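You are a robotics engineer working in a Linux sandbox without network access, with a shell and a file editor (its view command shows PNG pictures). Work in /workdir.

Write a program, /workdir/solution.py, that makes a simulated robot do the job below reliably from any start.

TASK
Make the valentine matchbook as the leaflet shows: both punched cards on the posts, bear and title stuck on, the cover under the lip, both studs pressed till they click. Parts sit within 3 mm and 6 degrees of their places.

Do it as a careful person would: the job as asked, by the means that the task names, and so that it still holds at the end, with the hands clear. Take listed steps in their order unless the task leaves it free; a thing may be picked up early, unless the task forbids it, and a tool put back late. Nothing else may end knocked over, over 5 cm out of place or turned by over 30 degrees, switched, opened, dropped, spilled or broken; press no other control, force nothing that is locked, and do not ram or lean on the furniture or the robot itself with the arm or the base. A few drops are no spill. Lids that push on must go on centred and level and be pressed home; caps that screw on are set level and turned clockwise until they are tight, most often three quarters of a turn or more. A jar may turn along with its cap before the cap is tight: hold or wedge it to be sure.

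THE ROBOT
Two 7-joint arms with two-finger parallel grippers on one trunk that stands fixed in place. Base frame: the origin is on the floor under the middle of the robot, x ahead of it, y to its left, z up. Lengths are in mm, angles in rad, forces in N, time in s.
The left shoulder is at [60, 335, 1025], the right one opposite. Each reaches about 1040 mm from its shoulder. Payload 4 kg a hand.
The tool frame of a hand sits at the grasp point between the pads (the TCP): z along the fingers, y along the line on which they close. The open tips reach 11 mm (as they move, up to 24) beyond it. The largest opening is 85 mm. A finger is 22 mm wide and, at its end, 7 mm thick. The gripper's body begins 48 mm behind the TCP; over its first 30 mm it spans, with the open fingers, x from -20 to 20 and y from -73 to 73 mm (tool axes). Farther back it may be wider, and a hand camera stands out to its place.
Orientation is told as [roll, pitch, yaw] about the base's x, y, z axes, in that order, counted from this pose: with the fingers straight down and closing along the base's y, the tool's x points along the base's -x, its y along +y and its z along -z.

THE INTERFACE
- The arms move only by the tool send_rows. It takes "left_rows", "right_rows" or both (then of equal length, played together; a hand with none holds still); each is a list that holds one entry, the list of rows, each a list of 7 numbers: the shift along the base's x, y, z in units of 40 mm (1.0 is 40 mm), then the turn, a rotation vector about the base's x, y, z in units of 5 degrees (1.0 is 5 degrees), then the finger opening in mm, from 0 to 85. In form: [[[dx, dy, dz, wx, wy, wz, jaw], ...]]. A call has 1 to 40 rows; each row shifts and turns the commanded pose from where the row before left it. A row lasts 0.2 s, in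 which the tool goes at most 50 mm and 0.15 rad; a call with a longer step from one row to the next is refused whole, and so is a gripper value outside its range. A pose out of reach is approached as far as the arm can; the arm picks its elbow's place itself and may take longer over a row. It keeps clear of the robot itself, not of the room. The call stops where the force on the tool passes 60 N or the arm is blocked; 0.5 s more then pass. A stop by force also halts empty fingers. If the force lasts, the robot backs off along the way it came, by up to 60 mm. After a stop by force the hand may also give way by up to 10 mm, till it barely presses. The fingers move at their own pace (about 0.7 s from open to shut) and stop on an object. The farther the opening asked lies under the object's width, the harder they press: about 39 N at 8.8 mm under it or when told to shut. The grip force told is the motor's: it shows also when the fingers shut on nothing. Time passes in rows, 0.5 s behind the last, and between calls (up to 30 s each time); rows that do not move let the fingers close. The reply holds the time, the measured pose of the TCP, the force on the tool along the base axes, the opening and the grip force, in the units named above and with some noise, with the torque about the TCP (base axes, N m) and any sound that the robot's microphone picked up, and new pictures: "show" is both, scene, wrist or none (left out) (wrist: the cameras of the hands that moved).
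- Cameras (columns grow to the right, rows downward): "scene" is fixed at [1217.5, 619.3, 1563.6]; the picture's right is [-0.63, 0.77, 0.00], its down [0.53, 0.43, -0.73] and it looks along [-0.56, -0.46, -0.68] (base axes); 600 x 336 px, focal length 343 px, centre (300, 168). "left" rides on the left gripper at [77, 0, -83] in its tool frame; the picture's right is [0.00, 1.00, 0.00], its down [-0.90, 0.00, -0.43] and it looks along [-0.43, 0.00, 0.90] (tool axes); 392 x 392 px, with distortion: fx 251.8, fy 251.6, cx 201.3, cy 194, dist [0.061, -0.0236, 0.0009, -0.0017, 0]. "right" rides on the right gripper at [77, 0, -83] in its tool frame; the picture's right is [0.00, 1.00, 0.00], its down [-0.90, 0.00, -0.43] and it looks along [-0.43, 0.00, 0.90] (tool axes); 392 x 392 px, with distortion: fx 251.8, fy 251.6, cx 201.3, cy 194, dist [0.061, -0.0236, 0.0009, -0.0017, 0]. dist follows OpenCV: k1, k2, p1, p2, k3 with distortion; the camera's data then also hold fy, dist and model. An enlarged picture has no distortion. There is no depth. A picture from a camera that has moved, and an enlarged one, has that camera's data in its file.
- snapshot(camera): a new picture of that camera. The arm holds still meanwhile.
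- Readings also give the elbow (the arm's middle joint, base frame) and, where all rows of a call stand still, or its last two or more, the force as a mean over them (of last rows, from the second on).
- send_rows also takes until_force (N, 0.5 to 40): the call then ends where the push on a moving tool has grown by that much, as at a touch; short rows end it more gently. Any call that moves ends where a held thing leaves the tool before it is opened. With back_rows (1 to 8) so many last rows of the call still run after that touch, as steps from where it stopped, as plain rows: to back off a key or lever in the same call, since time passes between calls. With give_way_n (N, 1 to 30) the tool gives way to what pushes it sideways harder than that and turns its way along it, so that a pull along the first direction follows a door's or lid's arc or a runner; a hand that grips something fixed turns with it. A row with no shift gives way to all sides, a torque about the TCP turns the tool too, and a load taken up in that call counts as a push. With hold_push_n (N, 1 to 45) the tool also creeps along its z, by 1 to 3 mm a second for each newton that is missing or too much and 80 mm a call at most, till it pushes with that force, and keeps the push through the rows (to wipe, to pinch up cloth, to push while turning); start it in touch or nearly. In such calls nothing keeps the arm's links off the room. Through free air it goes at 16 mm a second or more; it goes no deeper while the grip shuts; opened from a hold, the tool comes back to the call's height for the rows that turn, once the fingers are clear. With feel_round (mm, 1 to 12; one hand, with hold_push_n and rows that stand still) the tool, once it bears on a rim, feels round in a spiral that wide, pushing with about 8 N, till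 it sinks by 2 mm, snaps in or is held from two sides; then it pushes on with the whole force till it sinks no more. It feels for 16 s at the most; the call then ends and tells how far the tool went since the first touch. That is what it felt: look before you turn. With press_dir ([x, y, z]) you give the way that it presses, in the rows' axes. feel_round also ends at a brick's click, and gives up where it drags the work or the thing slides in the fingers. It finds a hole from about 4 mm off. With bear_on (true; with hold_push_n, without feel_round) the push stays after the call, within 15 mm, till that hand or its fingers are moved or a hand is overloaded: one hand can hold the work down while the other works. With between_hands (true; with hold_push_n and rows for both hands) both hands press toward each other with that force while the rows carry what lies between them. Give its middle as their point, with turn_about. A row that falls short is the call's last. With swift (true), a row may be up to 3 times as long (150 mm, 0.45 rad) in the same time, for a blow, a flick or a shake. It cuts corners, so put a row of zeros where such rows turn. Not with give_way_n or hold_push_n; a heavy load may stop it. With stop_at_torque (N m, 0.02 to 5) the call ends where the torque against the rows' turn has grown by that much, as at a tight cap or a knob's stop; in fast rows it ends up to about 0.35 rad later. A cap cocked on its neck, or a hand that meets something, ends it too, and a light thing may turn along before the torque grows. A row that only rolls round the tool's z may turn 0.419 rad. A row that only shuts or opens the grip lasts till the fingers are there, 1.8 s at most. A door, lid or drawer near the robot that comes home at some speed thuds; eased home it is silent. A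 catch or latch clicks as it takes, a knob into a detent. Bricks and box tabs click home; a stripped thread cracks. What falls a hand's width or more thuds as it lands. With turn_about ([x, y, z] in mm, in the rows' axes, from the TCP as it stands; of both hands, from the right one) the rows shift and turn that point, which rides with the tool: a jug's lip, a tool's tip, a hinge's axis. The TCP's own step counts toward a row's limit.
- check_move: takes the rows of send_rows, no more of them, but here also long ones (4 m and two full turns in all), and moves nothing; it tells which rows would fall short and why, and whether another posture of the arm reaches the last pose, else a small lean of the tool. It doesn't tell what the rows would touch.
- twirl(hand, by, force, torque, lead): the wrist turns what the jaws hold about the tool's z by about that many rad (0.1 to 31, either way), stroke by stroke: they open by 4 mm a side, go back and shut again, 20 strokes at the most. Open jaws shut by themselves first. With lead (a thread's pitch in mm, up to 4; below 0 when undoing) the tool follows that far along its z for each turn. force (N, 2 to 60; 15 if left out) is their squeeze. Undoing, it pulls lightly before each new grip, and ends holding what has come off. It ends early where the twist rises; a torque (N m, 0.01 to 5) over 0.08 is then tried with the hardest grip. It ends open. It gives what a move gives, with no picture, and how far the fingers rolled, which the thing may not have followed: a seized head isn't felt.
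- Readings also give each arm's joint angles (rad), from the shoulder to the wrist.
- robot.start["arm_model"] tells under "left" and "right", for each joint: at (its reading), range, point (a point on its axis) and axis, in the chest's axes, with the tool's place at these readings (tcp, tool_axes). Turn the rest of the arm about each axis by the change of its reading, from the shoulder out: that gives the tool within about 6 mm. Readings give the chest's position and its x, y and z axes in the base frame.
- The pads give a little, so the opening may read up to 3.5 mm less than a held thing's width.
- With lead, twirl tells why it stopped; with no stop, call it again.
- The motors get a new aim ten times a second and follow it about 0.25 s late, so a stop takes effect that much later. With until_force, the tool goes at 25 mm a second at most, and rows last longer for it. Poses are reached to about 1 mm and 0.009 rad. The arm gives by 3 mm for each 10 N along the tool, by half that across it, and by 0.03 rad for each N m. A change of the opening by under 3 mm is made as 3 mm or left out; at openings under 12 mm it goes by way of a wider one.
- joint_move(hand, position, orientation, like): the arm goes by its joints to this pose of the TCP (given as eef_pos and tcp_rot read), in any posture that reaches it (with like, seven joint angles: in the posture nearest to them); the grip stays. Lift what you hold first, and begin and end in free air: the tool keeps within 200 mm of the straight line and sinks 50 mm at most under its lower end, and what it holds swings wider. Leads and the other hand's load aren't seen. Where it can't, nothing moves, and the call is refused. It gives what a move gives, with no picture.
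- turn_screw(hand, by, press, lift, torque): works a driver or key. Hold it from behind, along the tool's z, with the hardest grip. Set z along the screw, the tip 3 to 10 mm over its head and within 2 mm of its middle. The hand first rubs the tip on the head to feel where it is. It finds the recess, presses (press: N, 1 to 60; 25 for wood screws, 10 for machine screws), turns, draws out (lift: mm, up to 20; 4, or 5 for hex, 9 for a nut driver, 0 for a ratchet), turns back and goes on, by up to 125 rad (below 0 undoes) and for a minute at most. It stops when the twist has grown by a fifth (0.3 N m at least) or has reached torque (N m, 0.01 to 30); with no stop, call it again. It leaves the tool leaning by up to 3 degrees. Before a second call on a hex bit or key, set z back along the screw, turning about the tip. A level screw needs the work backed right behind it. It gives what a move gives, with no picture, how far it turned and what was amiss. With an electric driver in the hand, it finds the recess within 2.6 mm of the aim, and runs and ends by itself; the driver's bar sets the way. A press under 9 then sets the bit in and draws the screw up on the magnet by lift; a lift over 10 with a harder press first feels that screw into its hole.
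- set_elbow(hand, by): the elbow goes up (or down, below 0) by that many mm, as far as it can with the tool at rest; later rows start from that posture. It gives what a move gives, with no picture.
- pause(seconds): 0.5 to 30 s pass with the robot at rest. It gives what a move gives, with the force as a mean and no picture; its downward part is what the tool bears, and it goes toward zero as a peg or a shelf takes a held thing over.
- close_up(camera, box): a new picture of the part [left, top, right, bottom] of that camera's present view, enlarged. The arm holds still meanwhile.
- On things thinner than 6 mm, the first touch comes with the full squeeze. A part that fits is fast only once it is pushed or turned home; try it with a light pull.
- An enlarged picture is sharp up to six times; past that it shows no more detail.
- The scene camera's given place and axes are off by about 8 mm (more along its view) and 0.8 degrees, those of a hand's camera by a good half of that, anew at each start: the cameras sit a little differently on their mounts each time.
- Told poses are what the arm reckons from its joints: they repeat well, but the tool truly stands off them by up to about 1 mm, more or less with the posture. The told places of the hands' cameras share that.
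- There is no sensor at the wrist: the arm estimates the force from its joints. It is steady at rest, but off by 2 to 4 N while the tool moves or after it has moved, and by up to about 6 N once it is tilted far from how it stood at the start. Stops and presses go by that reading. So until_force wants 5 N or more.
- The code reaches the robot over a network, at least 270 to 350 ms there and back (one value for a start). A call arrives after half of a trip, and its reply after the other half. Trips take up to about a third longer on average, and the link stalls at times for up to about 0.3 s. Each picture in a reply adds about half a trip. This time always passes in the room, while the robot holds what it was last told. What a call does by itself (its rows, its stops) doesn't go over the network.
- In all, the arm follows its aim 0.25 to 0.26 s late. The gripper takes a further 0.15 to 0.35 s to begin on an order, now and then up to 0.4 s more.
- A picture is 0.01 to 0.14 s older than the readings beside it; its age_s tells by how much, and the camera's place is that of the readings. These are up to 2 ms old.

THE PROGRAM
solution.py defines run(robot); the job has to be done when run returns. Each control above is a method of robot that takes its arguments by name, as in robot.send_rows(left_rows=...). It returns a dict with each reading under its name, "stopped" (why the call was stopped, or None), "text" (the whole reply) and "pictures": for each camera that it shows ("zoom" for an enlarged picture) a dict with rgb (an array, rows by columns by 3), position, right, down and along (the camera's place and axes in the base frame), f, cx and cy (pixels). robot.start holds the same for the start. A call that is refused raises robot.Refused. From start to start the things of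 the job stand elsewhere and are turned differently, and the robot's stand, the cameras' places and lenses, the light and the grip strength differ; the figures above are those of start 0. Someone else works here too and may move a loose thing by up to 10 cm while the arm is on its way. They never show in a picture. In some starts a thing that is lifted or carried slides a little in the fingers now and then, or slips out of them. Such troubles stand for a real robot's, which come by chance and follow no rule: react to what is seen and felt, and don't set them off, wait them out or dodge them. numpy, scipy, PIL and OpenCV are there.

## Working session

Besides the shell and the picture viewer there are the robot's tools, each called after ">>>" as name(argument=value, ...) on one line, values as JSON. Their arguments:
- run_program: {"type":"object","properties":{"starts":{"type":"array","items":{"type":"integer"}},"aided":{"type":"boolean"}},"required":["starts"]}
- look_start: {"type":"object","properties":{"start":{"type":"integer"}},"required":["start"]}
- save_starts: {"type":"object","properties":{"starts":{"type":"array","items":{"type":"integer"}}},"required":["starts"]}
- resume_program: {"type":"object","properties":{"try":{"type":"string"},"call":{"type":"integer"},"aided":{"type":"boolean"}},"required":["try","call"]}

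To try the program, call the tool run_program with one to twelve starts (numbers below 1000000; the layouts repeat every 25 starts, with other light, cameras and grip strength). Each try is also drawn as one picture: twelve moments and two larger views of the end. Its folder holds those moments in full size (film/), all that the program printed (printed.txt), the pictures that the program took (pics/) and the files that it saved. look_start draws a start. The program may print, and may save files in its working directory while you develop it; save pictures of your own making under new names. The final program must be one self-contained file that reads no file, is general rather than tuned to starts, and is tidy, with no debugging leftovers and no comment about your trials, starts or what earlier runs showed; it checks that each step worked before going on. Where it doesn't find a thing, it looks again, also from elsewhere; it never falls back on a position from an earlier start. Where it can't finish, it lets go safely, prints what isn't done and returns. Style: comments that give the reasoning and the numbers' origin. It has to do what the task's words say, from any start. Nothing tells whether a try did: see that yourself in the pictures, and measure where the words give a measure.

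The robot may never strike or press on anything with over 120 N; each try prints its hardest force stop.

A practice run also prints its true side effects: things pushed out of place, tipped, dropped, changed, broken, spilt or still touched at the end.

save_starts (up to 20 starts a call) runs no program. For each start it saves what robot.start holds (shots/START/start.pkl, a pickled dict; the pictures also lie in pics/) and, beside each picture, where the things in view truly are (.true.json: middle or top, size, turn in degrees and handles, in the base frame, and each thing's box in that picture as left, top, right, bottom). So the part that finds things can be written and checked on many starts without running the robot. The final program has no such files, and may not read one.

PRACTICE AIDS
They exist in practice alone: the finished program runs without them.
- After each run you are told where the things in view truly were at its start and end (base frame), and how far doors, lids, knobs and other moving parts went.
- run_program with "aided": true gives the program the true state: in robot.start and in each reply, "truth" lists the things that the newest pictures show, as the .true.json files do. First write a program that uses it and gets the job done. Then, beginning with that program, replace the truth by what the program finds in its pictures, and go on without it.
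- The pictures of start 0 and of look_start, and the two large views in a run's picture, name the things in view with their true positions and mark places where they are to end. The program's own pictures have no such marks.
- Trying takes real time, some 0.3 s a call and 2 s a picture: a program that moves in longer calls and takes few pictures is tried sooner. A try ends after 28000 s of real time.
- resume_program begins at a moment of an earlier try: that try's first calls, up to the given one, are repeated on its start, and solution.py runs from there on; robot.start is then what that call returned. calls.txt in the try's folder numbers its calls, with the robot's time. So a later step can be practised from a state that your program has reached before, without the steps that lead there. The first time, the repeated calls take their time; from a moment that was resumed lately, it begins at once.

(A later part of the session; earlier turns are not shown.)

```bash
cd /workdir; cat src/d_parts.py
```

```text
# ---------------------------------------------------------------- cards and stickers

PITCH = 4.5     # a card is threaded holes first: at this slope they reach the bottom with the finger tips


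class Book(Bench):
    """Keeping track of the book, which lies loose and creeps when it is touched, and of what lies about."""

    def __init__(self, robot):
        super().__init__(robot)
        self.closed = False
        self.parts = [Card("blue card", CARD, bed=(35, 185), place=(0, 2, 1.2)),
                      Card("pink card", CARD, bed=(35, -245), place=(0, 2, 2.4)),
                      Sticker("bear", BEAR, bed=(-60, 168), place=(0, -7.5, 4.8), hold=-8, pin=17,
                              route=[(-60, 118), (0, 118)]),
                      Sticker("title", TITLE, bed=(-60, -265), place=(0, -35, 9), hold=0, pin=3, route=[(-12, -265)])]

    def set_up(self):
        super().set_up()
        for part in self.parts:
            part.frame = self.board.moved(part.bed)

    def things(self, but=None):
        """Boxes for all that a part may lie on or a finger run into, in the board's frame."""
        body, top = (CLOSED, COVER_TOP) if self.closed else (WRAP, 0)
        half, post_top = (7, STUD_TOP) if self.closed else (3, POST_TOP)
        shapes = [self.book(body.corners + top * UP)]
        shapes += [self.book([(x - half, y - half, post_top), (x + half, y + half, post_top)]) for x, y in POSTS]
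        shapes += [part.frame(part.outline.corners) for part in self.parts if part is not but]
        return ROOM[:2] + FIXTURES + [bounds(self.board.local(points)) for points in shapes]

    def move_book(self, frame):
        self.book = Frame(vec(*frame.origin[:2], self.book.origin[2]), frame.level().axes)

    def fit_book(self, picture, outline=WRAP, height=0.0, reach=6.0):
        frame, agree = fit(picture, picture.red(), raised(self.book, height), outline, reach, vec(5, 5, 0.2, 0.05, 0.05, 3))
        log("book", raised(frame, -height).seen_from(self.board), agree.sum())
        if agree.sum() < 25:
            raise Failure("the wrap is no longer where it was")
        self.move_book(frame)

    def measure_book(self, arm):
        """From where the hand stands. The plinth is as bright as the shut book, so its red lip gives the start."""
        if self.closed:
            picture = arm.zoom(self.book(CLOSED.corners), margin=20)
            self.move_book(fit(picture, picture.redness(), raised(self.book, COVER_TOP), LIP, 4)[0])
            self.fit_book(picture, CLOSED, COVER_TOP, reach=2.5)
        else:
            self.fit_book(arm.zoom(self.book(WRAP.corners), margin=20))

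    def look_at_book(self):
        """Find the book within 10 cm of where it was, in a view that no hand hides."""
        arm = self.right
        self.make_way(arm)
        self.travel(arm, self.viewpoint(arm, self.book(0, 0 if self.closed else -30, 0), -90, 270, 25, -90, aside=25), jaw=85)
        picture = arm.snapshot()
        image, outline, height = (picture.redness(), LIP, COVER_TOP) if self.closed else (picture.red(), WRAP, 0)
        frame, score = search(picture, image, raised(self.book, height), (100, 100), outline, range(-21, 22, 3))
        log("book coarse", frame.seen_from(self.board), score)
        if score > 0.55:                    # else a fallen part spoils its shape, and its edges have to tell
            self.move_book(frame)
        self.measure_book(arm)
        truth(arm.robot, "wrap", cam="right")

    def see_socket(self, picture, x):
        """The mouth of the post at x: a grey spot in a ring of brass, which the red lip may partly cover."""
        def contrast(flat, mouth, *_):
            ring = widened(mouth, 7) - mouth
            return cv2.matchTemplate(flat, ring / ring.sum() - mouth / mouth.sum(), cv2.TM_CCORR)

        image = np.clip(picture.yellowness() + self.closed * picture.redness(), 0, 0.2)
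        socket, score = sweep(picture, image, self.book.moved((x, 43, POST_TOP)), (7, 7), SOCKET, [0], 0.1, contrast)
        log("socket", self.book.local(socket.origin), score)
        if score < (0.09 if self.closed else 0.02):     # a mouth gives 0.12 or more in the lip, 0.03 or more in the open
            raise Failure("a post's mouth is not to be seen")
        return socket

    def find_posts(self, picture):
        """The wrap's edges give its frame; the posts, which matter most, refine it unless they are hidden."""
        self.fit_book(picture)
        with suppress(Failure):
            a, b = (self.book.local(self.see_socket(picture, x).origin) - (x, 43, POST_TOP) for x in (18, -18))
            if np.linalg.norm(a - b) < 1.5:
                self.book = self.book.moved((a + b) / 2)

    def on_book(self, part, end=82):
        """Whether a part's middle lies on the book, short of this y."""
        x, y, z = self.book.local(part.frame.origin)
        return abs(x) < 35 and (-53 if self.closed else -147) < y < end and z > -3

    def hold_book(self):
        """The left hand bears on the book between the posts, or on the cover once it is shut."""
        hold = posed(CORNER, self.book.axes @ PRESSER, self.book((0, 15, COVER_TOP) if self.closed else (0, 46, 2.4)))
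        self.travel(self.left, raised(hold, 15), jaw=0, height=25)
        self.left.lower(hold, 8, 2)
        if not self.left.press(6, depth=16):
            raise Failure("the left hand does not get a hold on the book")

    def lift_left(self):
        """Take the left hand off the book without dragging it."""
        self.left.ease()
        self.left.shift(12 * UP, speed=3, rest=0)
        self.left.shift(self.book.axes @ vec(-20, 35, 25))


class Fetching(Book):
    """Finding a flat part and taking it, on its bed or wherever it has come to lie."""

    def look_down(self, arm, point, distance):
        """With the camera straight above, a thing's place in the picture does not depend on its height."""
        toward = bearing(arm.shoulder - point)
        self.make_way(arm)
        self.travel(arm, self.viewpoint(arm, point, toward, distance, 25, toward, aside=25), jaw=85)

    def rests(self, part, frame):
        """The ways in which a part can rest here: as low as the ground allows, or tipped over a near edge."""
        frame = frame.level()
        points = self.board.local(frame(part.area))
        rise = heights(self.things(part), points) + part.outline.thickness - points[:, 2]
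        plane = np.column_stack([np.ones(len(points)), part.area[:, :2]])
        solutions = [linprog([1, *weight], -plane, -rise, bounds=(None, None)).x
                     for weight in ((0, 0), (3, 0), (-3, 0), (0, 3), (0, -3))]
        for z, along_x, along_y in dict.fromkeys(tuple(solution.round(3)) for solution in solutions):
            yield frame.moved(z * UP, np.degrees(np.arctan([along_y, -along_x, 0])))

    def look_closely(self, part, guess):
        """Whether the part lies within 16 mm of a guess. If so, its frame is brought up to date."""
        arm = self.right
        self.look_down(arm, guess.origin, 170)
        picture = arm.zoom(guess(part.outline.corners), margin=25)
        frame, likeness = part.hunt(picture, guess, (16, 16), range(-15, 16, 3), 1)
        frame, score = max((part.see(picture, rest) for rest in self.rests(part, frame)), key=lambda seen: seen[1])
        log("found", part.name, frame.seen_from(self.board), rotvec(frame.level().axes.T @ frame.axes), likeness, score); keep("found", picture, frame=frame)
        truth(arm.robot, part.name.split()[0] + " p", "padded " + part.name, cam=arm.side)
        if likeness > 0.5 and score > 0.6:
            part.frame, part.face, part.lost = frame, part.face or (picture, frame), False
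        return not part.lost

    def find_part(self, part):
        """Look where it last lay; else over the board and the table round it, then closely at the likeliest spots."""
        if self.look_closely(part, part.frame):
            return
        spots = []
        for y in (200, 60, -90, -240):
            around = self.board.moved((-10, y, -2))
            self.look_down(self.right, around.origin, 280)
            picture = self.right.snapshot(); keep("tile", picture)
            spots.append(part.hunt(picture, around, (130, 100), part.yaws, 2))
        log("spotted", part.name, *[v for f, s in spots for v in (self.board.local(f.origin)[:2].round(), s)])
        if part.face is None:               # its shape alone does not tell it from another part
            spots = [spot for spot in spots
                     if not any(near(spot[0].origin, other.frame.origin) for other in self.parts if other is not part)]
        for frame, _ in sorted(spots, key=lambda spot: -spot[1])[:3]:
            with self.guarded():
                if self.look_closely(part, frame):
                    return
        raise Failure(f"the {part.name} is nowhere to be seen")

    def choose_grip(self, part, frame, grips, end):
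        """The first grip (arm, point, axes, opening, depth) that has room at the part and can bring it to `end`."""
        boxes = grown(self.things(part), 1.5, 0)
        arms = [(self.right, -90)] + [(self.left, 90)] * isinstance(part, Card)
        for depth, spare, (y, lean), (arm, toward) in itertools.product((part.depth, part.least_depth), (12, 5), grips, arms):
            point, axes, opening = vec(0, y, 0), orient(-90, lean, toward), part.width + spare
            start, goal = (pinch(f(point), f.axes @ axes, part.width, depth) for f in (frame, end))
            if (all(self.free(arm, raised(start, up), jaw, boxes, 0.3) for up, jaw in ((0, part.width), (0, opening), (25, opening)))
                    and all(self.free(arm, raised(goal, up), opening) for up in (0, 25))):
                return arm, point, axes, opening, min(part.depth, depth + 1)        # where room is short, just touching
        return None

    def pick(self, part, arm, point, axes, opening, depth):
        """Pinch a part by its edges and lift it. Gives its frame in the tool's."""
        def pose():
            return pinch(part.frame(point), part.frame.axes @ axes, part.width, depth)

        part.lost = True                    # until it is seen in its place
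        self.make_way(arm)
        self.travel(arm, raised(pose(), 25), jaw=opening)
        picture = arm.zoom(part.frame(part.outline.corners), margin=12)
        frame, score = part.see(picture, part.frame)
        log("locate", part.name, frame.seen_from(self.board), score)
        if score < 0.55:
            raise Failure(f"the {part.name} is not where it was")
        part.frame = frame
        arm.lower(pose(), 8, 3, 0)
        arm.seize(part.width, part.width - 3, part.width - 6)      # gently, lest a card buckle
        log("gripped", arm.side, point, depth, arm.reading("grip_width"), arm.reading("grasp_force"), arm.tool.origin - pose().origin, arm.reading("ft_force"))
        held = part.frame.seen_from(arm.tool)
        if isinstance(part, Sticker) and self.on_book(part, end=5):      # its glue may have taken there
            self.hold_book()
            arm.shift(10 * UP, speed=1)
            log("peeled", arm.reading("ft_force"), arm.tool.origin - pose().origin)
            self.lift_left()
        else:
            arm.shift(10 * UP, speed=5)
        return held

    def plan_slide(self, part, end):
        """A shift after which the part lies flat and can be pinched: off a slope, or part way over an edge."""
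        boxes, start = self.things(part), part.frame
        level = self.board.local(start.origin)[2] - part.outline.thickness
        if start.axes[2, 2] < 0.99:         # it leans by over 8 degrees
            foot = Frame(start.origin + 28 * heading(bearing(start.axes[:, 2])), start.axes)
            return next(self.rests(part, foot)).origin - start.origin
        middle = np.array([min(10, part.half.min()) * heading(a) for a in range(0, 360, 45)])
        for angle, distance in itertools.product(sorted(range(-180, 180, 15), key=abs), range(8, 150, 4)):
            way = heading(self.book.yaw - 90 + angle)
            short, *path = [Frame(start.origin + step * way, start.axes) for step in np.r_[distance - 6, np.linspace(0, distance, 6)[1:]]]
            if (heights(boxes, self.board.local(path[-1](middle))).min() > level - 2
                    and all(heights(boxes, self.board.local(frame(part.area[::3]))).max() < level + 1 for frame in path)
                    and self.choose_grip(part, short, part.grips()[:9], end)):
                return distance * way
        raise Failure(f"no hand can take the {part.name} as it lies")

    def slide(self, part, shift):
        """Drag a part by the finger tips, set behind its middle so that they stay over firm ground."""
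        arm, jaw, way = self.right, max(2 * part.half.min() - 30, 0), shift / np.linalg.norm(shift)
        spot = vec(*-(way @ part.frame.axes)[:2] * np.maximum(part.half - 20, 0), 0)
        pose = posed(vec(-11, 0, tip(jaw)), self.board.axes @ orient(-90, 45, -90), part.frame(spot))
        on_book = self.on_book(part, end=5)
        part.lost = True
        self.make_way(arm)
        self.travel(arm, raised(pose, 25), jaw=jaw)
        if on_book:
            self.hold_book()
        arm.lower(pose, 10, 5)
        arm.press(3, step=1, depth=12)
        arm.shift(1.25 * shift + 5 * way, speed=5)      # it creeps under the fingers by a fifth of the way, and they give
        log("slid", self.board.local(part.frame.origin + shift), arm.reading("ft_force"))
        arm.shift(20 * UP, speed=4)
        if on_book:
            self.lift_left()
            self.look_at_book()

    @staticmethod
    def carry(arm, held, stops):
        arm.go(*[carrying(held, stop) for stop in stops])

    def return_to_bed(self, part, grip):
        arm, held = grip[0], self.pick(part, *grip)
        part.frame = self.board.moved(part.bed)
        self.travel(arm, carrying(held, raised(part.frame, 12)), height=15)
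        arm.lower(carrying(held, part.frame), 5, 0)
        arm.release(part.width + 12)
        arm.shift(25 * UP, speed=4)

    def take(self, part, end):
        """Get hold of a part so that it can be brought to `end`. Gives the arm and the part's frame in the tool's."""
        upright = [(y, lean) for lean in (0, 20, -20) for y in dict(part.grips())]
        for _ in range(4):
            if part.lost:
                self.find_part(part)
            if grip := self.choose_grip(part, part.frame, part.grips(), end):
                return grip[0], self.pick(part, *grip)
            if grip := self.choose_grip(part, part.frame, upright, self.board.moved(part.bed)):
                self.return_to_bed(part, grip)
            else:
                self.slide(part, self.plan_slide(part, end))
        raise Failure(f"the {part.name} cannot be brought to where a hand can take it")


class Placing(Fetching):
    """Putting the flat parts on the book."""

    def misplacement(self, part):
        """How far a part lies off its place, as a share of what is allowed."""
        error = part.frame.seen_from(self.book.moved(part.place))
        log("misplaced", part.name, error)
        return max(np.linalg.norm(error.origin) / 3, np.linalg.norm(rotvec(error.axes)) / 6)

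    def thread_card(self, part):
        def place(height, back=0.0):
            """The card with its holes' upper rims at this height over the posts' feet."""
            return self.book.moved((0, 43 - back, height), (-PITCH, 0, 0)).moved((0, -41, 0))

        def look():
            return arm.zoom(self.book([(x, y, 4) for x in (-35, 35) for y in (15, 82)]), margin=5)

        def card():
            return held.carried_by(arm.tool)

        arm, held = self.take(part, place(POST_TOP))
        for _ in range(6):
            # High up the card hides the wrap, and its edges show against the dark mat.
            self.travel(arm, carrying(held, place(45)), height=25)
            held = part.follow(arm.zoom(card()(CARD.corners)), card(), vec(1, 5, 2, 4, 2, 1), 5)[0].seen_from(arm.tool)
            # Just short of the posts, one picture holds both them and the holes.
            arm.lower(carrying(held, place(POST_TOP + 3, back=14)), 6, 0)
            picture = look()
            self.find_posts(picture)
            held = part.follow(picture, card(), vec(2, 3, 0.05, 0.05, 0.5, 1))[0].seen_from(arm.tool)
            arm.lower(carrying(held, place(POST_TOP + 2)), 5, 3, 1.5, 0)
            log("above", self.book.local(card()(0, 41, 0)))
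            arm.shift(-4.5 * UP, speed=1)
            holes = self.book.local(part.follow(look(), card(), vec(2, 0.1, 0.05, 5, 0.5, 1))[0](0, 41, 0))
            log("holes", holes)
            if holes[2] < POST_TOP - 0.7:
                break
            arm.shift(10 * UP, speed=3)
        else:
            raise Failure(f"the {part.name} does not go onto the posts")
        arm.release(part.width + 7)
        arm.shift(25 * UP, speed=8)
        picture = arm.zoom(self.book([(x, y, 0) for x in (-35, 35) for y in (-46, 82)]), margin=5)
        self.fit_book(picture)
        part.frame, score = part.follow(picture, self.book.moved(part.place), vec(2, 3, 1, 5, 1, 2))
        if score < 0.3 or self.misplacement(part) > 1:
            raise Failure(f"the {part.name} lies off its place")
        part.frame, part.lost = self.book.moved(part.place), False

    def stick(self, part):
        """The right hand brings a sticker. Its glue clings to fingers, so the left pins it down before they open."""
        def place():
            return self.book.moved(part.place)

        def see(guess):
            frame, score = part.see(arm.zoom(place()(part.outline.corners), margin=20), guess)
            if score < 0.6:
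                raise Failure(f"the {part.name} is not over its place")
            return frame

        def pin(x, y, z):
            return posed(CORNER, self.book.axes @ PRESSER, place()(x, part.pin + y, z))

        arm, gap = self.right, 1.6          # the finger tips reach 1.2 mm under the sticker
        self.look_at_book()
        if part.lost:
            self.find_part(part)
        if self.misplacement(part) < 0.8:   # it has fallen just right
            self.rest(arm)
            self.travel(self.left, pin(0, 0, 15), jaw=0, height=25)
            self.left.lower(pin(0, 0, 0), 8, 2)
            self.left.press(4, step=1)
        else:
            held = self.take(part, place())[1]
            from_bed = np.linalg.norm(self.board.local(part.frame.origin) - part.bed) < 15
            stops = [self.board.moved((x, y, 0)) for x, y in part.route] * int(from_bed) + [place()]
            level = place().origin[2] + 10
            self.carry(arm, held, [raised(frame, level - frame.origin[2]) for frame in [part.frame] + stops])
            self.measure_book(arm)
            self.travel(self.left, pin(-20, 40, 30), jaw=0)
            held = see(held.carried_by(arm.tool)).seen_from(arm.tool)
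            arm.lower(carrying(held, place()), 8, 4, gap)
            log("lowered", place().local(held.carried_by(arm.tool).origin), arm.reading("ft_force"))
            self.left.lower(pin(0, 0, gap), 12, 2)
            self.left.press(4, step=1)
            log("pinned", place().local(self.left.tool(CORNER)), self.left.reading("ft_force"), arm.reading("ft_force"))
            arm.release(part.width + 10)
            arm.shift(self.book.axes @ vec(0, -15, 25), speed=5)
        self.left.press(3, step=1)
        log("pressed", place().local(self.left.tool(CORNER)), self.left.reading("ft_force"))
        self.lift_left()
        self.look_at_book()
        part.frame, part.lost = see(place()), False
        if self.misplacement(part) > 1:     # pulling it off again would spoil the book
            print(f"not done: the {part.name} has stuck a little off its place")
```

```bash
cd /workdir; cat src/f_studs.py; cat dev/dbg.py dev/sm.sh dev/lg.sh
```

```text
# ---------------------------------------------------------------- studs

# A stud's frame lies in the middle of its head, z pointing away from the pin. Rims: radius and height.
HEAD = np.array([radius * heading(a) + z * UP for radius, z in ((7, -5.3), (7, 2.8), (5.2, 5.3)) for a in range(0, 360, 15)])
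PIN = 11.0                                  # from the head's middle to the pin's point
# It can rest on its pin, on pin and rim, on its side, on its bevel or on its top.
RESTS = [turn(tilt * heading(a)) for tilt in (0, 43, 90, 137, 180) for a in range(0, 360, 15 if tilt % 180 else 360)]
ROUND = np.array([heading(a)[:2] for a in range(0, 360, 15)]).T
HOLDER = Outline(box(-7, 7, -7, 7), 8.5, holes=[(0, 0, 1.75)], spacing=1)
PINCHED = Outline([np.clip(7 * heading(a)[:2], (-7, -6.2), (7, 6.2)) for a in range(0, 360, 10)], 7.0)
JAW = 22                                    # the opening in which a stud is taken or left
OVERHEAD = 36                               # at this lean the camera looks straight down on a stud in the fingers


def red_blobs(redness, pixel):
    """Patches of a stud's size, as (row, column) pairs, cut out in several ways.

    Red print that touches a stud is parted from it by a higher level, or trimmed off where it is under 5 mm wide.
    """
    for level, trim in itertools.product((0.15, 0.21, 0.27, 0.33), (0, 2.4 / pixel)):
        _, cores, stats, _ = cv2.connectedComponentsWithStats(np.uint8(widened(redness <= level, trim) == 0))
        for k in np.flatnonzero(stats[:, 4] * pixel ** 2 > 15):
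            blob = np.argwhere(widened(cores == k, 1.5 * trim) * redness > level)
            if (len(blob) * pixel ** 2 > 80 and np.ptp(blob, axis=0).max() * pixel < 24
                    and np.percentile(redness[tuple(blob.T)], 75) > level + 0.04):
                yield blob


def overhang(picture, extent, stud):
    """By how many mm the head at this frame sticks out of a silhouette, in each direction."""
    return ((picture.pixels(stud(HEAD)) @ ROUND).max(0) - extent) * picture.pixel_size(stud.origin)


def silhouette(picture, point, reach, turns):
    """How far the head near a point extends in 24 directions, in pixels: the red patch that fits one of the turns best."""
    pixel, rated = picture.pixel_size(point), []
    models = np.array([overhang(picture, 0, Frame(point, axes)) for axes in turns])
    for blob in red_blobs(picture.redness(), pixel):
        extent = ((blob[:, ::-1] + 0.5) @ ROUND).max(0) + 0.35 / pixel      # its rounded edge is not quite as red
        shifts = (models - extent * pixel) @ ROUND.T / 12
        errors, distance = np.abs(models - extent * pixel - shifts @ ROUND).mean(1), np.linalg.norm(shifts[0])
        if distance < reach:
            rated.append((errors.min() + 0.02 * distance, extent))
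    if not rated:
        raise Failure("no stud is to be seen where one should be")
    best = min(rating for rating, _ in rated)
    return next(extent for rating, extent in rated if rating < best + 0.15)     # in doubt, the one that is least cut


def fit_stud(views, guess, freedom):
    """Fit the head to (picture, silhouette) pairs. Gives its frame and the mean misfit in mm."""
    def moved(c):
        return Frame(guess.origin + c[:3], turn(c[3:]) @ guess.axes)

    def errors(c):
        return np.concatenate([overhang(*view, moved(c)) for view in views])

    change = np.zeros(6)
    for weigh in (lambda r: r / 3, tamed):
        change = least_squares(lambda c: np.r_[weigh(errors(c) / 0.3), c / freedom], change, method="lm").x
    return moved(change), np.abs(errors(change)).mean()


def unlikeness(views, stud):
    """How badly the stud's turn fits: the outlines' misfit in mm without shift and swell, less a bonus for the pin.

    The outline hardly tells the head's top from its underside. The pin does, unless the head hides it.
    """
    free = np.column_stack([*ROUND, np.ones(24)])
    shape = np.eye(24) - free @ np.linalg.pinv(free)
    pin = stud(np.outer(np.linspace(6.5, 10, 8), -UP))
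    brass = [np.median(np.nan_to_num(picture.sample(picture.yellowness(), pin))) for picture, _ in views
             if stud.local(picture.eye.origin)[2] < 0.42 * np.linalg.norm(stud.local(picture.eye.origin))]
    return np.mean([np.abs(shape @ overhang(*view, stud)) for view in views]) - (np.clip(max(brass), 0, 0.1) if brass else 0.05)


def stature(axes):
    """How high the middle of a stud that is turned so lies over the ground."""
    return -(np.vstack([HEAD, -PIN * UP]) @ axes[2]).min()


def pin_at(held, axes, point):
    """The pose near these axes in which the held stud stands upright with its point there."""
    return posed(held(0, 0, -PIN), turn(np.degrees(np.cross(axes @ held.axes[:, 2], UP))) @ axes, point)


class Studs(Folds):
    """The studs lie about, standing or toppled. They are first stood in the holders, out of the hands' way."""

    def __init__(self, robot):
        super().__init__(robot)
        self.parked = {}                    # holder's place -> frame of the stud in it
        self.strays = []                    # points at which other studs were seen
        self.fastened = []                  # x of the posts that have their stud

    def obstacles(self, but):
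        """What stands on the board, as boxes; a stud at `but` is left out."""
        boxes = grown(self.things()[2:], 1, 0.5)
        for point in self.strays + [stud.origin for stud in self.parked.values()]:
            x, y, z = self.board.local(point)
            if not near(point, but):
                boxes.append((x - 8, x + 8, y - 8, y + 8, z + 9, 0))
        return boxes

    def settled(self):
        """Where the studs are that need no more looking for."""
        return [stud.origin for stud in self.parked.values()] + [self.book(x, 43, STUD_TOP - 5) for x in self.fastened]

    def survey(self, shift):
        """Look over the board and the table round it for red things of a stud's size; `shift` varies the views."""
        found = []
        for y in (shift - 190, shift + 70):
            picture = self.overview(y)
            plane, eye = self.board.moved((-15, y, -2)), picture.eye.origin
            redness = flatten(picture, picture.redness(), plane, 150, 150, 1.0)
            for blob in red_blobs(redness, 1.0):
                low = plane(*blob.mean(0) - 150, 0)
                high = low + (eye - low) * 14 / (eye - low)[2]      # on the book it lies that much higher
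                on_book = np.all(np.abs(self.book.local(high)[:2]) < (35, 53))
                found.append((np.percentile(redness[tuple(blob.T)], 75), high if on_book else low))
        points = [point for strength, point in sorted(found, key=lambda entry: -entry[0]) if strength > 0.24]
        self.parked = {spot: stud for spot, stud in self.parked.items() if any(near(stud.origin, p) for p in points)}
        self.strays = []
        for point in points:
            if not any(near(point, other) for other in self.settled() + self.strays):
                self.strays.append(point)
        log("strays", *[self.board.local(p) for p in self.strays])

    def overview(self, y):
        self.make_way(self.right)
        self.travel(self.right, self.viewpoint(self.right, self.board(0, y, 0), -20, 360, 10, 180, aside=25), jaw=85)
        return self.right.snapshot()

    def inspect(self, point):
        """How a stud lies, from a view from above and one from the side."""
        arm, views = self.right, []
        self.make_way(arm)
        toward = bearing(arm.shoulder - point)
        for yaw in (toward, toward + 90):
            self.travel(arm, self.viewpoint(arm, point, yaw, 160, 30, toward, aside=25), jaw=85)
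            picture = arm.zoom(point, 30)
            views.append((picture, silhouette(picture, point, 20, RESTS)))
        middle = fit_stud(views, Frame(point), vec(20, 20, 20, 0.01, 0.01, 0.01))[0].origin
        stud = min((Frame(middle, axes) for axes in RESTS), key=lambda stud: unlikeness(views, stud))
        stud, error = fit_stud(views, stud, vec(20, 20, 20, 0.01, 0.01, 10))
        if error > 0.6 or any(near(middle, other) for other in self.settled()):
            raise Failure("the red thing is not a loose stud")
        # Two views give the height to 2 mm only; the surface that it rests on gives it better.
        place = self.board.local(stud.origin) - stature(stud.axes) * UP
        levels = list(heights(self.things(), place + 5 * np.c_[ROUND.T, np.zeros(24)]))
        levels += [HOLDER_FLOOR for spot in HOLDERS if np.linalg.norm(place[:2] - spot) < 3]
        off = min(np.subtract(levels, place[2]), key=lambda off: abs(off - 1))      # its top shines, so it is seen too low
        stud = fit_stud(views[:1], raised(stud, off if abs(off - 1) < 3 else 1), vec(5, 5, 0.01, 0.01, 0.01, 5))[0]
        log("stud", self.board.local(stud.origin), stud.axes[:, 2], "error", error, "ground", place[2])
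        return stud

    def stud_grips(self, stud, parking):
        """Poses in which to pinch a stud, each with the hand's lean when it puts the stud down.

        The hand turns a stud by a quarter turn at most, as it goes from leaning 60 degrees one way to 35 the other.
        """
        def grip(yaw, lean, dip=0, depth=None, aside=0):
            depth = depth or min(4.5 if tilt < 20 else 5.5, stature(stud.axes) - 1.5)   # to the head's rim, but off the ground
            return pinch(stud.origin + aside * heading(yaw), orient(yaw, lean, yaw), 14, depth), lean - dip

        tilt, head = np.degrees(np.arccos(np.clip(stud.axes[2, 2], -1, 1))), bearing(stud.axes[:, 2])
        if tilt < 20:
            yield from (grip(yaw, lean) for lean in (OVERHEAD, 15, 50) for yaw in self.yaws())
        elif tilt < 160:
            dip, leans = (tilt, (60, 40, 20, -35, -20)) if parking else (tilt - 90, (0, 20, -20, 40, -35, 60))
            yield from (grip(head + 90 - 90 * way, lean, way * dip) for lean in leans for way in (1, -1)
                        if -36 < lean - way * dip < 61)
        elif not parking:
            yield from (grip(yaw, 60, 90) for yaw in self.yaws())
        if not parking:                     # in a tight spot any grip will do to get it out, best a square one
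            yaws = sorted(head + np.arange(0, 360, 10), key=lambda yaw: abs((yaw - head + 45) % 90 - 45))
            yield from (grip(yaw, lean, 0, depth, aside) for depth in (None, 2, 0.5) for yaw in yaws
                        for lean, aside in ((0, 0), (27, 0), (-27, 0), (40, 0), (0, 8), (0, -8)))

    def yaws(self):
        return [self.board.yaw - 90 + a for a in sorted(range(-180, 180, 15), key=abs)]

    def stud_moves(self, stud, holder):
        """Free moves (arm, grip, pose and stud's frame at the end): into a holder, else onto the open mat."""
        def fits(pose):
            return all(self.free(arm, raised(pose, up), opening, boxes, 0.5) for up, opening in ((0, 14), (0, JAW), (22, JAW)))

        boxes = self.obstacles(stud.origin)
        for (grip, lean), arm in itertools.product(self.stud_grips(stud, holder is not None), self.hands()):
            held = stud.seen_from(grip)
            height = MAT + stature(orient(0, lean) @ held.axes)
            ends = [holder(0, 0, 8)] if holder else [self.board(-68, y, height) for y in (-70, -10, 50)]
            for end, end_yaw in itertools.product(ends, self.yaws()) if fits(grip) else ():
                pose = posed(held.origin, orient(end_yaw, lean, end_yaw), end)
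                lowest = self.board.local(pose(hand_balls(JAW)[:, :3]))[:, 2].min()
                pose = raised(pose, max(0, MAT + 1.5 - lowest))
                if fits(pose):
                    yield arm, grip, pose, Frame(end, pose.axes @ held.axes)

    def plan_stud(self, stud, holder):
        """A move into the holder, else one after which there is such a move, else any into the open."""
        to_the_mat = list(itertools.islice(self.stud_moves(stud, None), 60))
        for move in itertools.chain(self.stud_moves(stud, holder),
                                    (move for move in to_the_mat if any(self.stud_moves(move[3], holder))), to_the_mat):
            log("plan", move[0].side, move[0].lean_and_yaw(move[1].axes), move[0].lean_and_yaw(move[2].axes), self.board.local(move[3].origin))
            return move
        raise Failure("no hand can take the stud as it lies")

    @staticmethod
    def see_stud(picture, guess, spread, reach=8.0):
        """Correct a stud's place sideways, and a lying one's bearing. A poor outline leaves the guess as it is."""
        freedom = vec(spread, spread, 0.01, 0.01, 0.01, 5 if abs(guess.axes[2, 2]) < 0.9 else 0.01)
        stud, error = fit_stud([(picture, silhouette(picture, guess.origin, reach, [guess.axes]))], guess, freedom)
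        log("see stud", stud.origin - guess.origin, rotvec(stud.axes @ guess.axes.T), error)
        return stud if error < 0.7 else guess

    def pick_stud(self, arm, stud, grip):
        """Gives the stud's frame in the tool's."""
        self.travel(arm, raised(grip, 22), jaw=JAW, height=30)
        seen = self.see_stud(arm.zoom(stud.origin, 22), stud, 5)
        arm.lower(grip.seen_from(stud).carried_by(seen), 8, 3, 0)
        held = seen.seen_from(arm.tool)
        held.origin[1] = 0                  # the fingers bring it to the middle
        arm.seize(14.5, 0)                  # 14 mm across, 16 from top to point
        arm.shift(7 * UP, speed=4)
        return held

    def ferry(self, arm, held, goal):
        """Carry a stud slowly and as low as the things on the board allow, so that it stays near if it falls."""
        def lift(pose):
            return next((up for up in range(0, 60, 2) if clearance(raised(pose, up).seen_from(self.board), balls, boxes) > 4), 60)

        start, goal = (Frame(pose(held.origin), pose.axes) for pose in (arm.tool, goal))
        balls, boxes = np.vstack([hand_balls(14), [*held.origin, PIN]]), ROOM + self.obstacles(start.origin)
        poses = [posed(held.origin, step.axes, step.origin) for step in arm.between(start, goal, 10)]
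        lifts = maximum_filter1d([lift(pose) for pose in poses], 5)         # the arm lags by a row or two
        arm.go(*map(raised, poses, lifts), speed=12)

    def peer(self, arm, held, axes, hole):
        """Hold the stud short of a hole so that one picture shows both. Gives it and the stud's frame in the tool's."""
        pose = pin_at(held, axes, hole - 24 * heading(bearing(axes[:, 0])) + 5 * UP)
        self.ferry(arm, held, pose)
        arm.lower(pose, 3, 0)
        stud = held.carried_by(arm.tool)
        picture = arm.zoom([hole, stud.origin], 13)
        if axes[2, 0] > 0:                  # only from above does its rim show between the fingers
            rim = Frame(stud(0, 0, 2), turn(arm.tool.yaw * UP))
            # In the fingers' shadow it is darker than all around it, as well as redder.
            red, green = picture.red(), picture.rgb[..., 1]
            seen, agree = fit(picture, np.minimum(red - 1.6 * green, 0) - 0.7 * green, rim, PINCHED, 3,
                              vec(2, 0.4, 0.01, 0.01, 0.01, 0.01))
            log("held stud", seen.seen_from(rim).origin, agree.mean()); keep("peer", picture, rim=rim)
            held = Frame(stud.origin + seen.origin - rim.origin, stud.axes).seen_from(arm.tool)
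        truth(arm.robot, "press stud", cam=arm.side)
        return picture, held

    def park(self, arm, held, axes, holder):
        def depth():
            return -holder.local(held.carried_by(arm.tool)(0, 0, -PIN))[2]

        picture, held = self.peer(arm, held, axes, holder.origin)
        holder, agree = fit(picture, picture.red(), holder, HOLDER, 3.5, vec(4, 4, 1.5, 0.01, 0.01, 3))
        log("holder", holder.seen_from(self.board), agree.mean())
        arm.lower(pin_at(held, axes, holder.origin), 4, 2.5, 1.5)
        arm.press(4, step=2.5, depth=10)
        log("in holder", depth(), arm.reading("ft_force"))
        if depth() < 2:
            arm.feel_round()
            log("felt round", depth(), arm.reading("ft_force"))
        arm.ease()
        arm.release(JAW)
        arm.shift(22 * UP, speed=6)
        truth(arm.robot, "press stud", cam=arm.side)

    def stand_up(self, point):
        """Bring the stud near this point into a free holder."""
        def room(spot):
            place = self.board(*spot, 0)
            return min([60] + [np.linalg.norm(other - place) for other in self.strays if not near(other, point)]) + near(place, point)

        spot = max((spot for spot in HOLDERS if spot not in self.parked), key=room)
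        holder = self.board.moved((*spot, HOLDER_TOP))
        for _ in range(6):
            stud = self.inspect(point)
            self.strays = [other for other in self.strays if not near(other, stud.origin)]
            if stud.axes[2, 2] > 0.9 and np.linalg.norm(holder.local(stud.origin)[:2]) < 4:
                self.parked[spot] = stud
                return
            arm, grip, pose, end = self.plan_stud(stud, holder)
            self.make_way(arm)
            held = self.pick_stud(arm, stud, grip)
            if near(end.origin, holder.origin):
                self.park(arm, held, pose.axes, holder)
            else:
                self.ferry(arm, held, pose)
                arm.lower(pose, 5, 0)
                arm.release(JAW)
                arm.send([], rest=5)        # let it come to rest between the fingers
                arm.shift(22 * UP, speed=6)
            point = end.origin
        raise Failure("the stud does not stay as it is put")

    def gather_studs(self, count):
        """See to it that so many studs stand in the holders."""
        failures = 0
        self.survey(0)
        while len(self.parked) < count:
            if failures == 8:
                raise GiveUp("a stud cannot be found or stood up")
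            before = len(self.parked)
            with self.guarded():
                if self.strays:
                    self.stand_up(self.strays[failures // 2 % len(self.strays)])
            self.survey((0, 0, -50, 50)[failures % 4])
            failures += len(self.parked) <= before

    def fasten(self, x):
        """Press a stud from a holder into the post at x."""
        def point():
            return socket.local(held.carried_by(arm.tool)(0, 0, -PIN))

        if not self.parked:
            self.gather_studs(1)
        arm, axes = self.right, self.book.axes @ orient(-90, OVERHEAD, -90)
        stud = self.parked.pop(min(self.parked))
        held = self.pick_stud(arm, stud, pinch(stud.origin, axes, 14, 4.5))
        for again in range(3):
            picture, held = self.peer(arm, held, axes, self.book(x, 43, LIP_TOP))
            socket = self.see_socket(picture, x)
            lip = np.nanmedian(picture.sample(picture.redness(), plane_grid(self.book.moved((x, 37, LIP_TOP)), 4, 2, 1)))
            log("lip check", lip)
            if lip < 0.1:
                raise Failure("the red lip does not lie over the post and the cover")
            snaps = self.shared["snaps"]
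            arm.lower(pin_at(held, axes, socket.origin), 5, 3.5, 2.5)
            log("over socket", point())
            arm.press(5, depth=16)
            log("entered", point(), arm.reading("ft_force"))
            if again and point()[2] > -0.5:
                arm.feel_round()
                log("felt round", point(), arm.reading("ft_force"))
            if point()[2] < -0.5:
                arm.press(22)
                log("pressed", point(), arm.reading("ft_force"))
            arm.ease()
            if self.shared["snaps"] > snaps:
                self.fastened.append(x)
                arm.release(JAW)
                arm.shift(22 * UP, speed=6)
                return
            arm.shift(10 * UP, speed=3)
        raise Failure("the stud does not click into its post")


def _fmt(v):
    if isinstance(v, Frame): return f"<{np.round(v.origin,2).tolist()} y{v.yaw:.2f} t{np.degrees(np.arccos(min(1,abs(v.axes[2,2])))):.1f}>"
    if isinstance(v, np.ndarray): return str(np.round(v,2).tolist())
    if isinstance(v, (float,np.floating)): return f"{v:.2f}"
    return str(v)
_T=[None,None]
def log(*a):
    t=_T[0]['reply']['time_s'] if _T[0] else ''
    with open('log.txt','a') as f: f.write(f"{t} "+' '.join(_fmt(v) for v in a)+'\n')
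def truth(robot,*names,r=None,cam='scene'):
    r=r or robot.snapshot(camera=cam); out=[]
    for t in r.get('truth',[]):
        if any(n in t['name'] for n in names):
            nm=t['name'].replace('matchbook ','').replace('padded ','').replace('punched ','')
            out.append(f"{nm}:{t['now']}" if 'now' in t else f"{nm}:{[int(v) for v in t['centre']]} y{t['yaw']} t{t['tilt']}")
    log('   TRUE',' | '.join(sorted(out)))
import json as _json
def _enc(v):
    if isinstance(v,Frame): return {'F':[v.origin.tolist(),v.axes.tolist()]}
    if isinstance(v,np.ndarray): return {'A':v.tolist()}
    return v
def _dec(v):
    if isinstance(v,dict) and 'F' in v: return Frame(v['F'][0],np.array(v['F'][1]))
    if isinstance(v,dict) and 'A' in v: return np.array(v['A'])
    return v
def _pack(v):
    if isinstance(v,Frame): return ('#F',v.origin,v.axes)
    if isinstance(v,Arm): return ('#A',v.side)
    if isinstance(v,Picture): return ('#P',{k:_pack(x) for k,x in vars(v).items() if k!='rgb'})
    if isinstance(v,dict): return {k:_pack(x) for k,x in v.items()}
    if isinstance(v,(list,tuple)): return type(v)(_pack(x) for x in v)
    return v
def _unpack(v,j):
    if isinstance(v,tuple) and v and isinstance(v[0],str) and v[0][:1]=='#':
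        if v[0]=='#F': return Frame(v[1],v[2])
        if v[0]=='#A': return getattr(j,v[1])
        p=Picture.__new__(Picture); p.__dict__.update(_unpack(v[1],j)); p.rgb=p.data['rgb'].astype(np.float32); return p
    if isinstance(v,dict): return {k:_unpack(x,j) for k,x in v.items()}
    if isinstance(v,(list,tuple)): return type(v)(_unpack(x,j) for x in v)
    return v
def checkpoint(j,name):
    import pickle,zlib
    t=j.shared['reply']['time_s']; name=short(name)
    st={'name':name,'time':t,'job':_pack({k:v for k,v in vars(j).items() if k not in('shared','left','right','parts')}),
        'parts':[_pack({k:getattr(p,k) for k in('frame','face','lost')}) for p in j.parts],
        **{a.side:_pack({k:v for k,v in vars(a).items() if k not in('robot','shared','lens','home')}) for a in(j.left,j.right)},
        'start':{k:_T[1][k] for k in('arm_model','chest position')},'lens':{a.side:{k:v for k,v in a.lens.items() if k!='rgb'} for a in(j.left,j.right)}}
    open(f's{t:06.1f}_{name}.st','wb').write(zlib.compress(pickle.dumps(st)))
    if name!='trouble': log('CHECKPOINT',name)
    if name=='bear': truth(j.left.robot,'punched','bear',cam='right')
    if name=='title': truth(j.left.robot,'title','press stud',cam='right'); hinges(j.left.robot,'end'); log('DONE')
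def state():
    import pickle,zlib,base64
    return pickle.loads(zlib.decompress(base64.b64decode(STATE)))
def restore(robot,cls,st):
    if not robot.start.get('pictures'): robot.start['pictures']={}
    for s in('left','right'): robot.start['pictures'][s]=dict(st['lens'][s],rgb=np.zeros((392,392,3),np.uint8))
    robot.start.update(st.get('start',{})); j=cls(robot); _T[0]=j.shared
    j.__dict__.update(_unpack(st['job'],j))
    for a in(j.left,j.right): a.__dict__.update(_unpack(st[a.side],j))
    for p,d in zip(j.parts,st['parts']): p.__dict__.update(_unpack(d,j))
    return j
def hinges(robot,tag=''):
    r=robot.snapshot(camera='scene'); T={t['name']:t for t in r.get('truth',[])}
    for c in('left','right'):
        if not all('matchbook wrap '+n in T for n in('spine','front cover','foot fold','lip')):
            T.update({t['name']:t for t in robot.snapshot(camera=c).get('truth',[])})
    g=lambda n:T.get('matchbook wrap '+n,{}).get('now'); w=T.get('matchbook wrap',{})
    log(f"   HINGE {tag} spine {g('spine')} cover {g('front cover')} foot {g('foot fold')} lip {g('lip')} | {w.get('centre')} y{w.get('yaw')} t{w.get('tilt')}")
def log_reply(arm,reply):
    extra=[l for l in reply['text'].split('\n') if l and not l.startswith(('time_s','left_','right_','chest','left joints allow','right joints allow'))]
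    q=np.degrees(arm.reading('joint angles')); lim=np.array([175,126,175,145,175,117,175])
    if (np.abs(q)>lim-8).any() or q[3]<12: extra.append('NEAR LIMIT')
    if extra: log('   REPLY',arm.side,' / '.join(extra)[:330],'q',np.degrees(arm.reading('joint angles')).round(),'tool',arm.tool.origin)

NAMES=['setup','parts','parked','blue','pink','bear','folded','stud1','stud2','title']
def short(name):
    return next((n for n,k in zip(NAMES,['finding the wrap','finding the parts','standing','blue','pink','bear','folding','first stud','second stud','title']) if k in name),name)
def where():
    import traceback,sys
    return '>'.join(f'{f.name}:{f.lineno}' for f in traceback.extract_tb(sys.exc_info()[2]))[-200:]
def run(robot):
    _T[1]=robot.start
    try: job(robot)
    except Exception as e: log('CRASH',where(),repr(e))
_K=[0]
def keep(tag,picture,**kw):
    import pickle; _K[0]+=1; t=_T[0]['reply']['time_s']
    pickle.dump((picture.data,picture.arm.mount,picture.arm.bias,picture.arm.skew,{k:_enc(v) for k,v in kw.items()}),open(f'k{t:06.1f}_{tag}.pkl','wb'))
VERBOSE=False
def print(*a,**k): pass
#!/bin/bash
# sm.sh run [extra-regex]: troubles and outcome of each start
for d in /workdir/runs/$1_start*; do echo "== $(basename $d)"; grep -A1 -E 'TROUBLE' $d/log.txt | grep -v '^--' | cut -c1-260; grep -E "CRASH" $d/log.txt | python3 -c "
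import sys
for l in sys.stdin: print('CRASH',l.strip()[-230:])"; [ -n "$2" ] && grep -E "$2" $d/log.txt | cut -c1-200; grep -E 'DONE' $d/log.txt; done; true
#!/bin/bash
# lg.sh run start [from-checkpoint] [exclude-regex]
sed -n "/${3:-CHECKPOINT setup}/,\$p" /workdir/runs/$1_start$2/log.txt | grep -v -E "^[0-9.]+ rest |rated|NEAR|unwound${4:+|$4}" | python3 -c "
import sys
for l in sys.stdin:
    l=l.rstrip()
    print(l[:12]+' CRASH '+l[-260:] if 'CRASH' in l else l[:190])"
```

```bash
cd /workdir; ls runs | sed 's/_start.*//' | sort | uniq -c | tail -12; ls runs | sed 's/.*_start//' | grep -E '^[0-9]+$' | sort -n | uniq | tr '\n' ' '; echo; grep -h " holder <" runs/04[3-9]*/log.txt | awk '{print $3,$4,$5,$6,$NF}' | sort -k5 -n | head -20; grep -h "cover held" runs/04*/log.txt | head -30 | cut -c1-80; cat dev/ed.py
```

```text
      1 039
      1 040
      1 041
      8 042
      6 043
      4 044
      1 045
      5 046
      8 047
      2 048
      6 049
      1 050
0 1 2 3 4 5 6 7 8 9 10 11 12 13 14 15 16 17 19 26 27 29 33 34 35 36 43 
<[-74.5, -160.17, -2.65] y0.32 0.86
<[-74.18, -204.7, -1.79] y-0.12 0.93
<[-74.63, -159.42, -2.01] y-0.05 0.96
<[-74.39, -205.17, -2.39] y-0.04 0.97
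<[-74.43, -159.73, -1.97] y0.15 0.97
<[-74.7, -205.41, -2.19] y0.06 0.97
<[-76.82, -205.22, -2.87] y0.18 0.97
<[-74.71, -161.45, -3.07] y0.07 0.99
<[-74.88, -160.14, -2.23] y-0.02 0.99
<[-75.65, -205.74, -2.86] y-0.16 0.99
<[-73.77, -205.17, -2.33] y-0.11 1.00
<[-74.03, -204.84, -3.58] y-0.10 1.00
<[-74.18, -204.61, -3.36] y-0.01 1.00
<[-74.23, -159.01, -3.51] y0.13 1.00
<[-74.29, -159.7, -3.44] y0.00 1.00
<[-74.31, -159.79, -3.18] y-0.02 1.00
<[-74.36, -204.54, -3.15] y0.04 1.00
<[-74.37, -159.36, -3.46] y-0.00 1.00
<[-74.38, -204.47, -3.22] y0.01 1.00
<[-74.4, -205.66, -2.04] y0.10 1.00
488.5 cover held [-0.09, 5.64, 4.1] [-0.3, -0.1, 15.5]
452.7 cover held [0.01, 5.04, 3.79] [-2.5, -0.5, 13.1]
480.8 cover held [0.12, 5.12, 3.92] [-2.5, -0.3, 11.5]
436.8 cover held [-0.97, 5.08, 4.25] [-2.7, -3.2, 13.8]
439.7 cover held [-0.36, 5.67, 3.93] [-5.6, -2.3, 11.2]
486.3 cover held [0.11, 4.97, 4.36] [-1.7, -1.5, 11.8]
439.7 cover held [0.96, 4.88, 4.06] [-0.9, -1.8, 12.3]
544.9 cover held [1.24, 5.51, 3.99] [0.3, -0.5, 12.5]
430.0 cover held [0.74, 5.78, 3.74] [-2.0, 0.7, 13.2]
431.2 cover held [-0.5, 5.57, 4.05] [0.6, 0.1, 10.5]
576.1 cover held [-0.31, 5.12, 4.28] [-2.0, -3.1, 10.0]
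648.8 cover held [0.67, 5.37, 3.82] [-1.5, -1.3, 12.5]
650.5 cover held [0.26, 5.01, 3.93] [-5.5, -1.9, 10.9]
639.5 cover held [0.61, 5.9, 5.15] [1.6, -1.8, 11.1]
604.1 cover held [1.08, 5.38, 4.15] [-4.1, -2.7, 11.0]
625.5 cover held [0.22, 5.87, 4.19] [-0.6, 0.7, 11.4]
def sub(f,a,b,n=1):
    f=f if '/' in f else __import__('glob').glob(f'/workdir/src/{f}_*.py')[0]
    s=open(f).read(); assert s.count(a)>=1,(f,a); open(f,'w').write(s.replace(a,b) if n==0 else s.replace(a,b,n))
def between(f,a,b,new):
    "replace from the start of a up to (not including) b"
    f=f if '/' in f else __import__('glob').glob(f'/workdir/src/{f}_*.py')[0]
    s=open(f).read(); i=s.index(a); k=s.index(b,i+1) if b else len(s); open(f,'w').write(s[:i]+new+s[k:])
```

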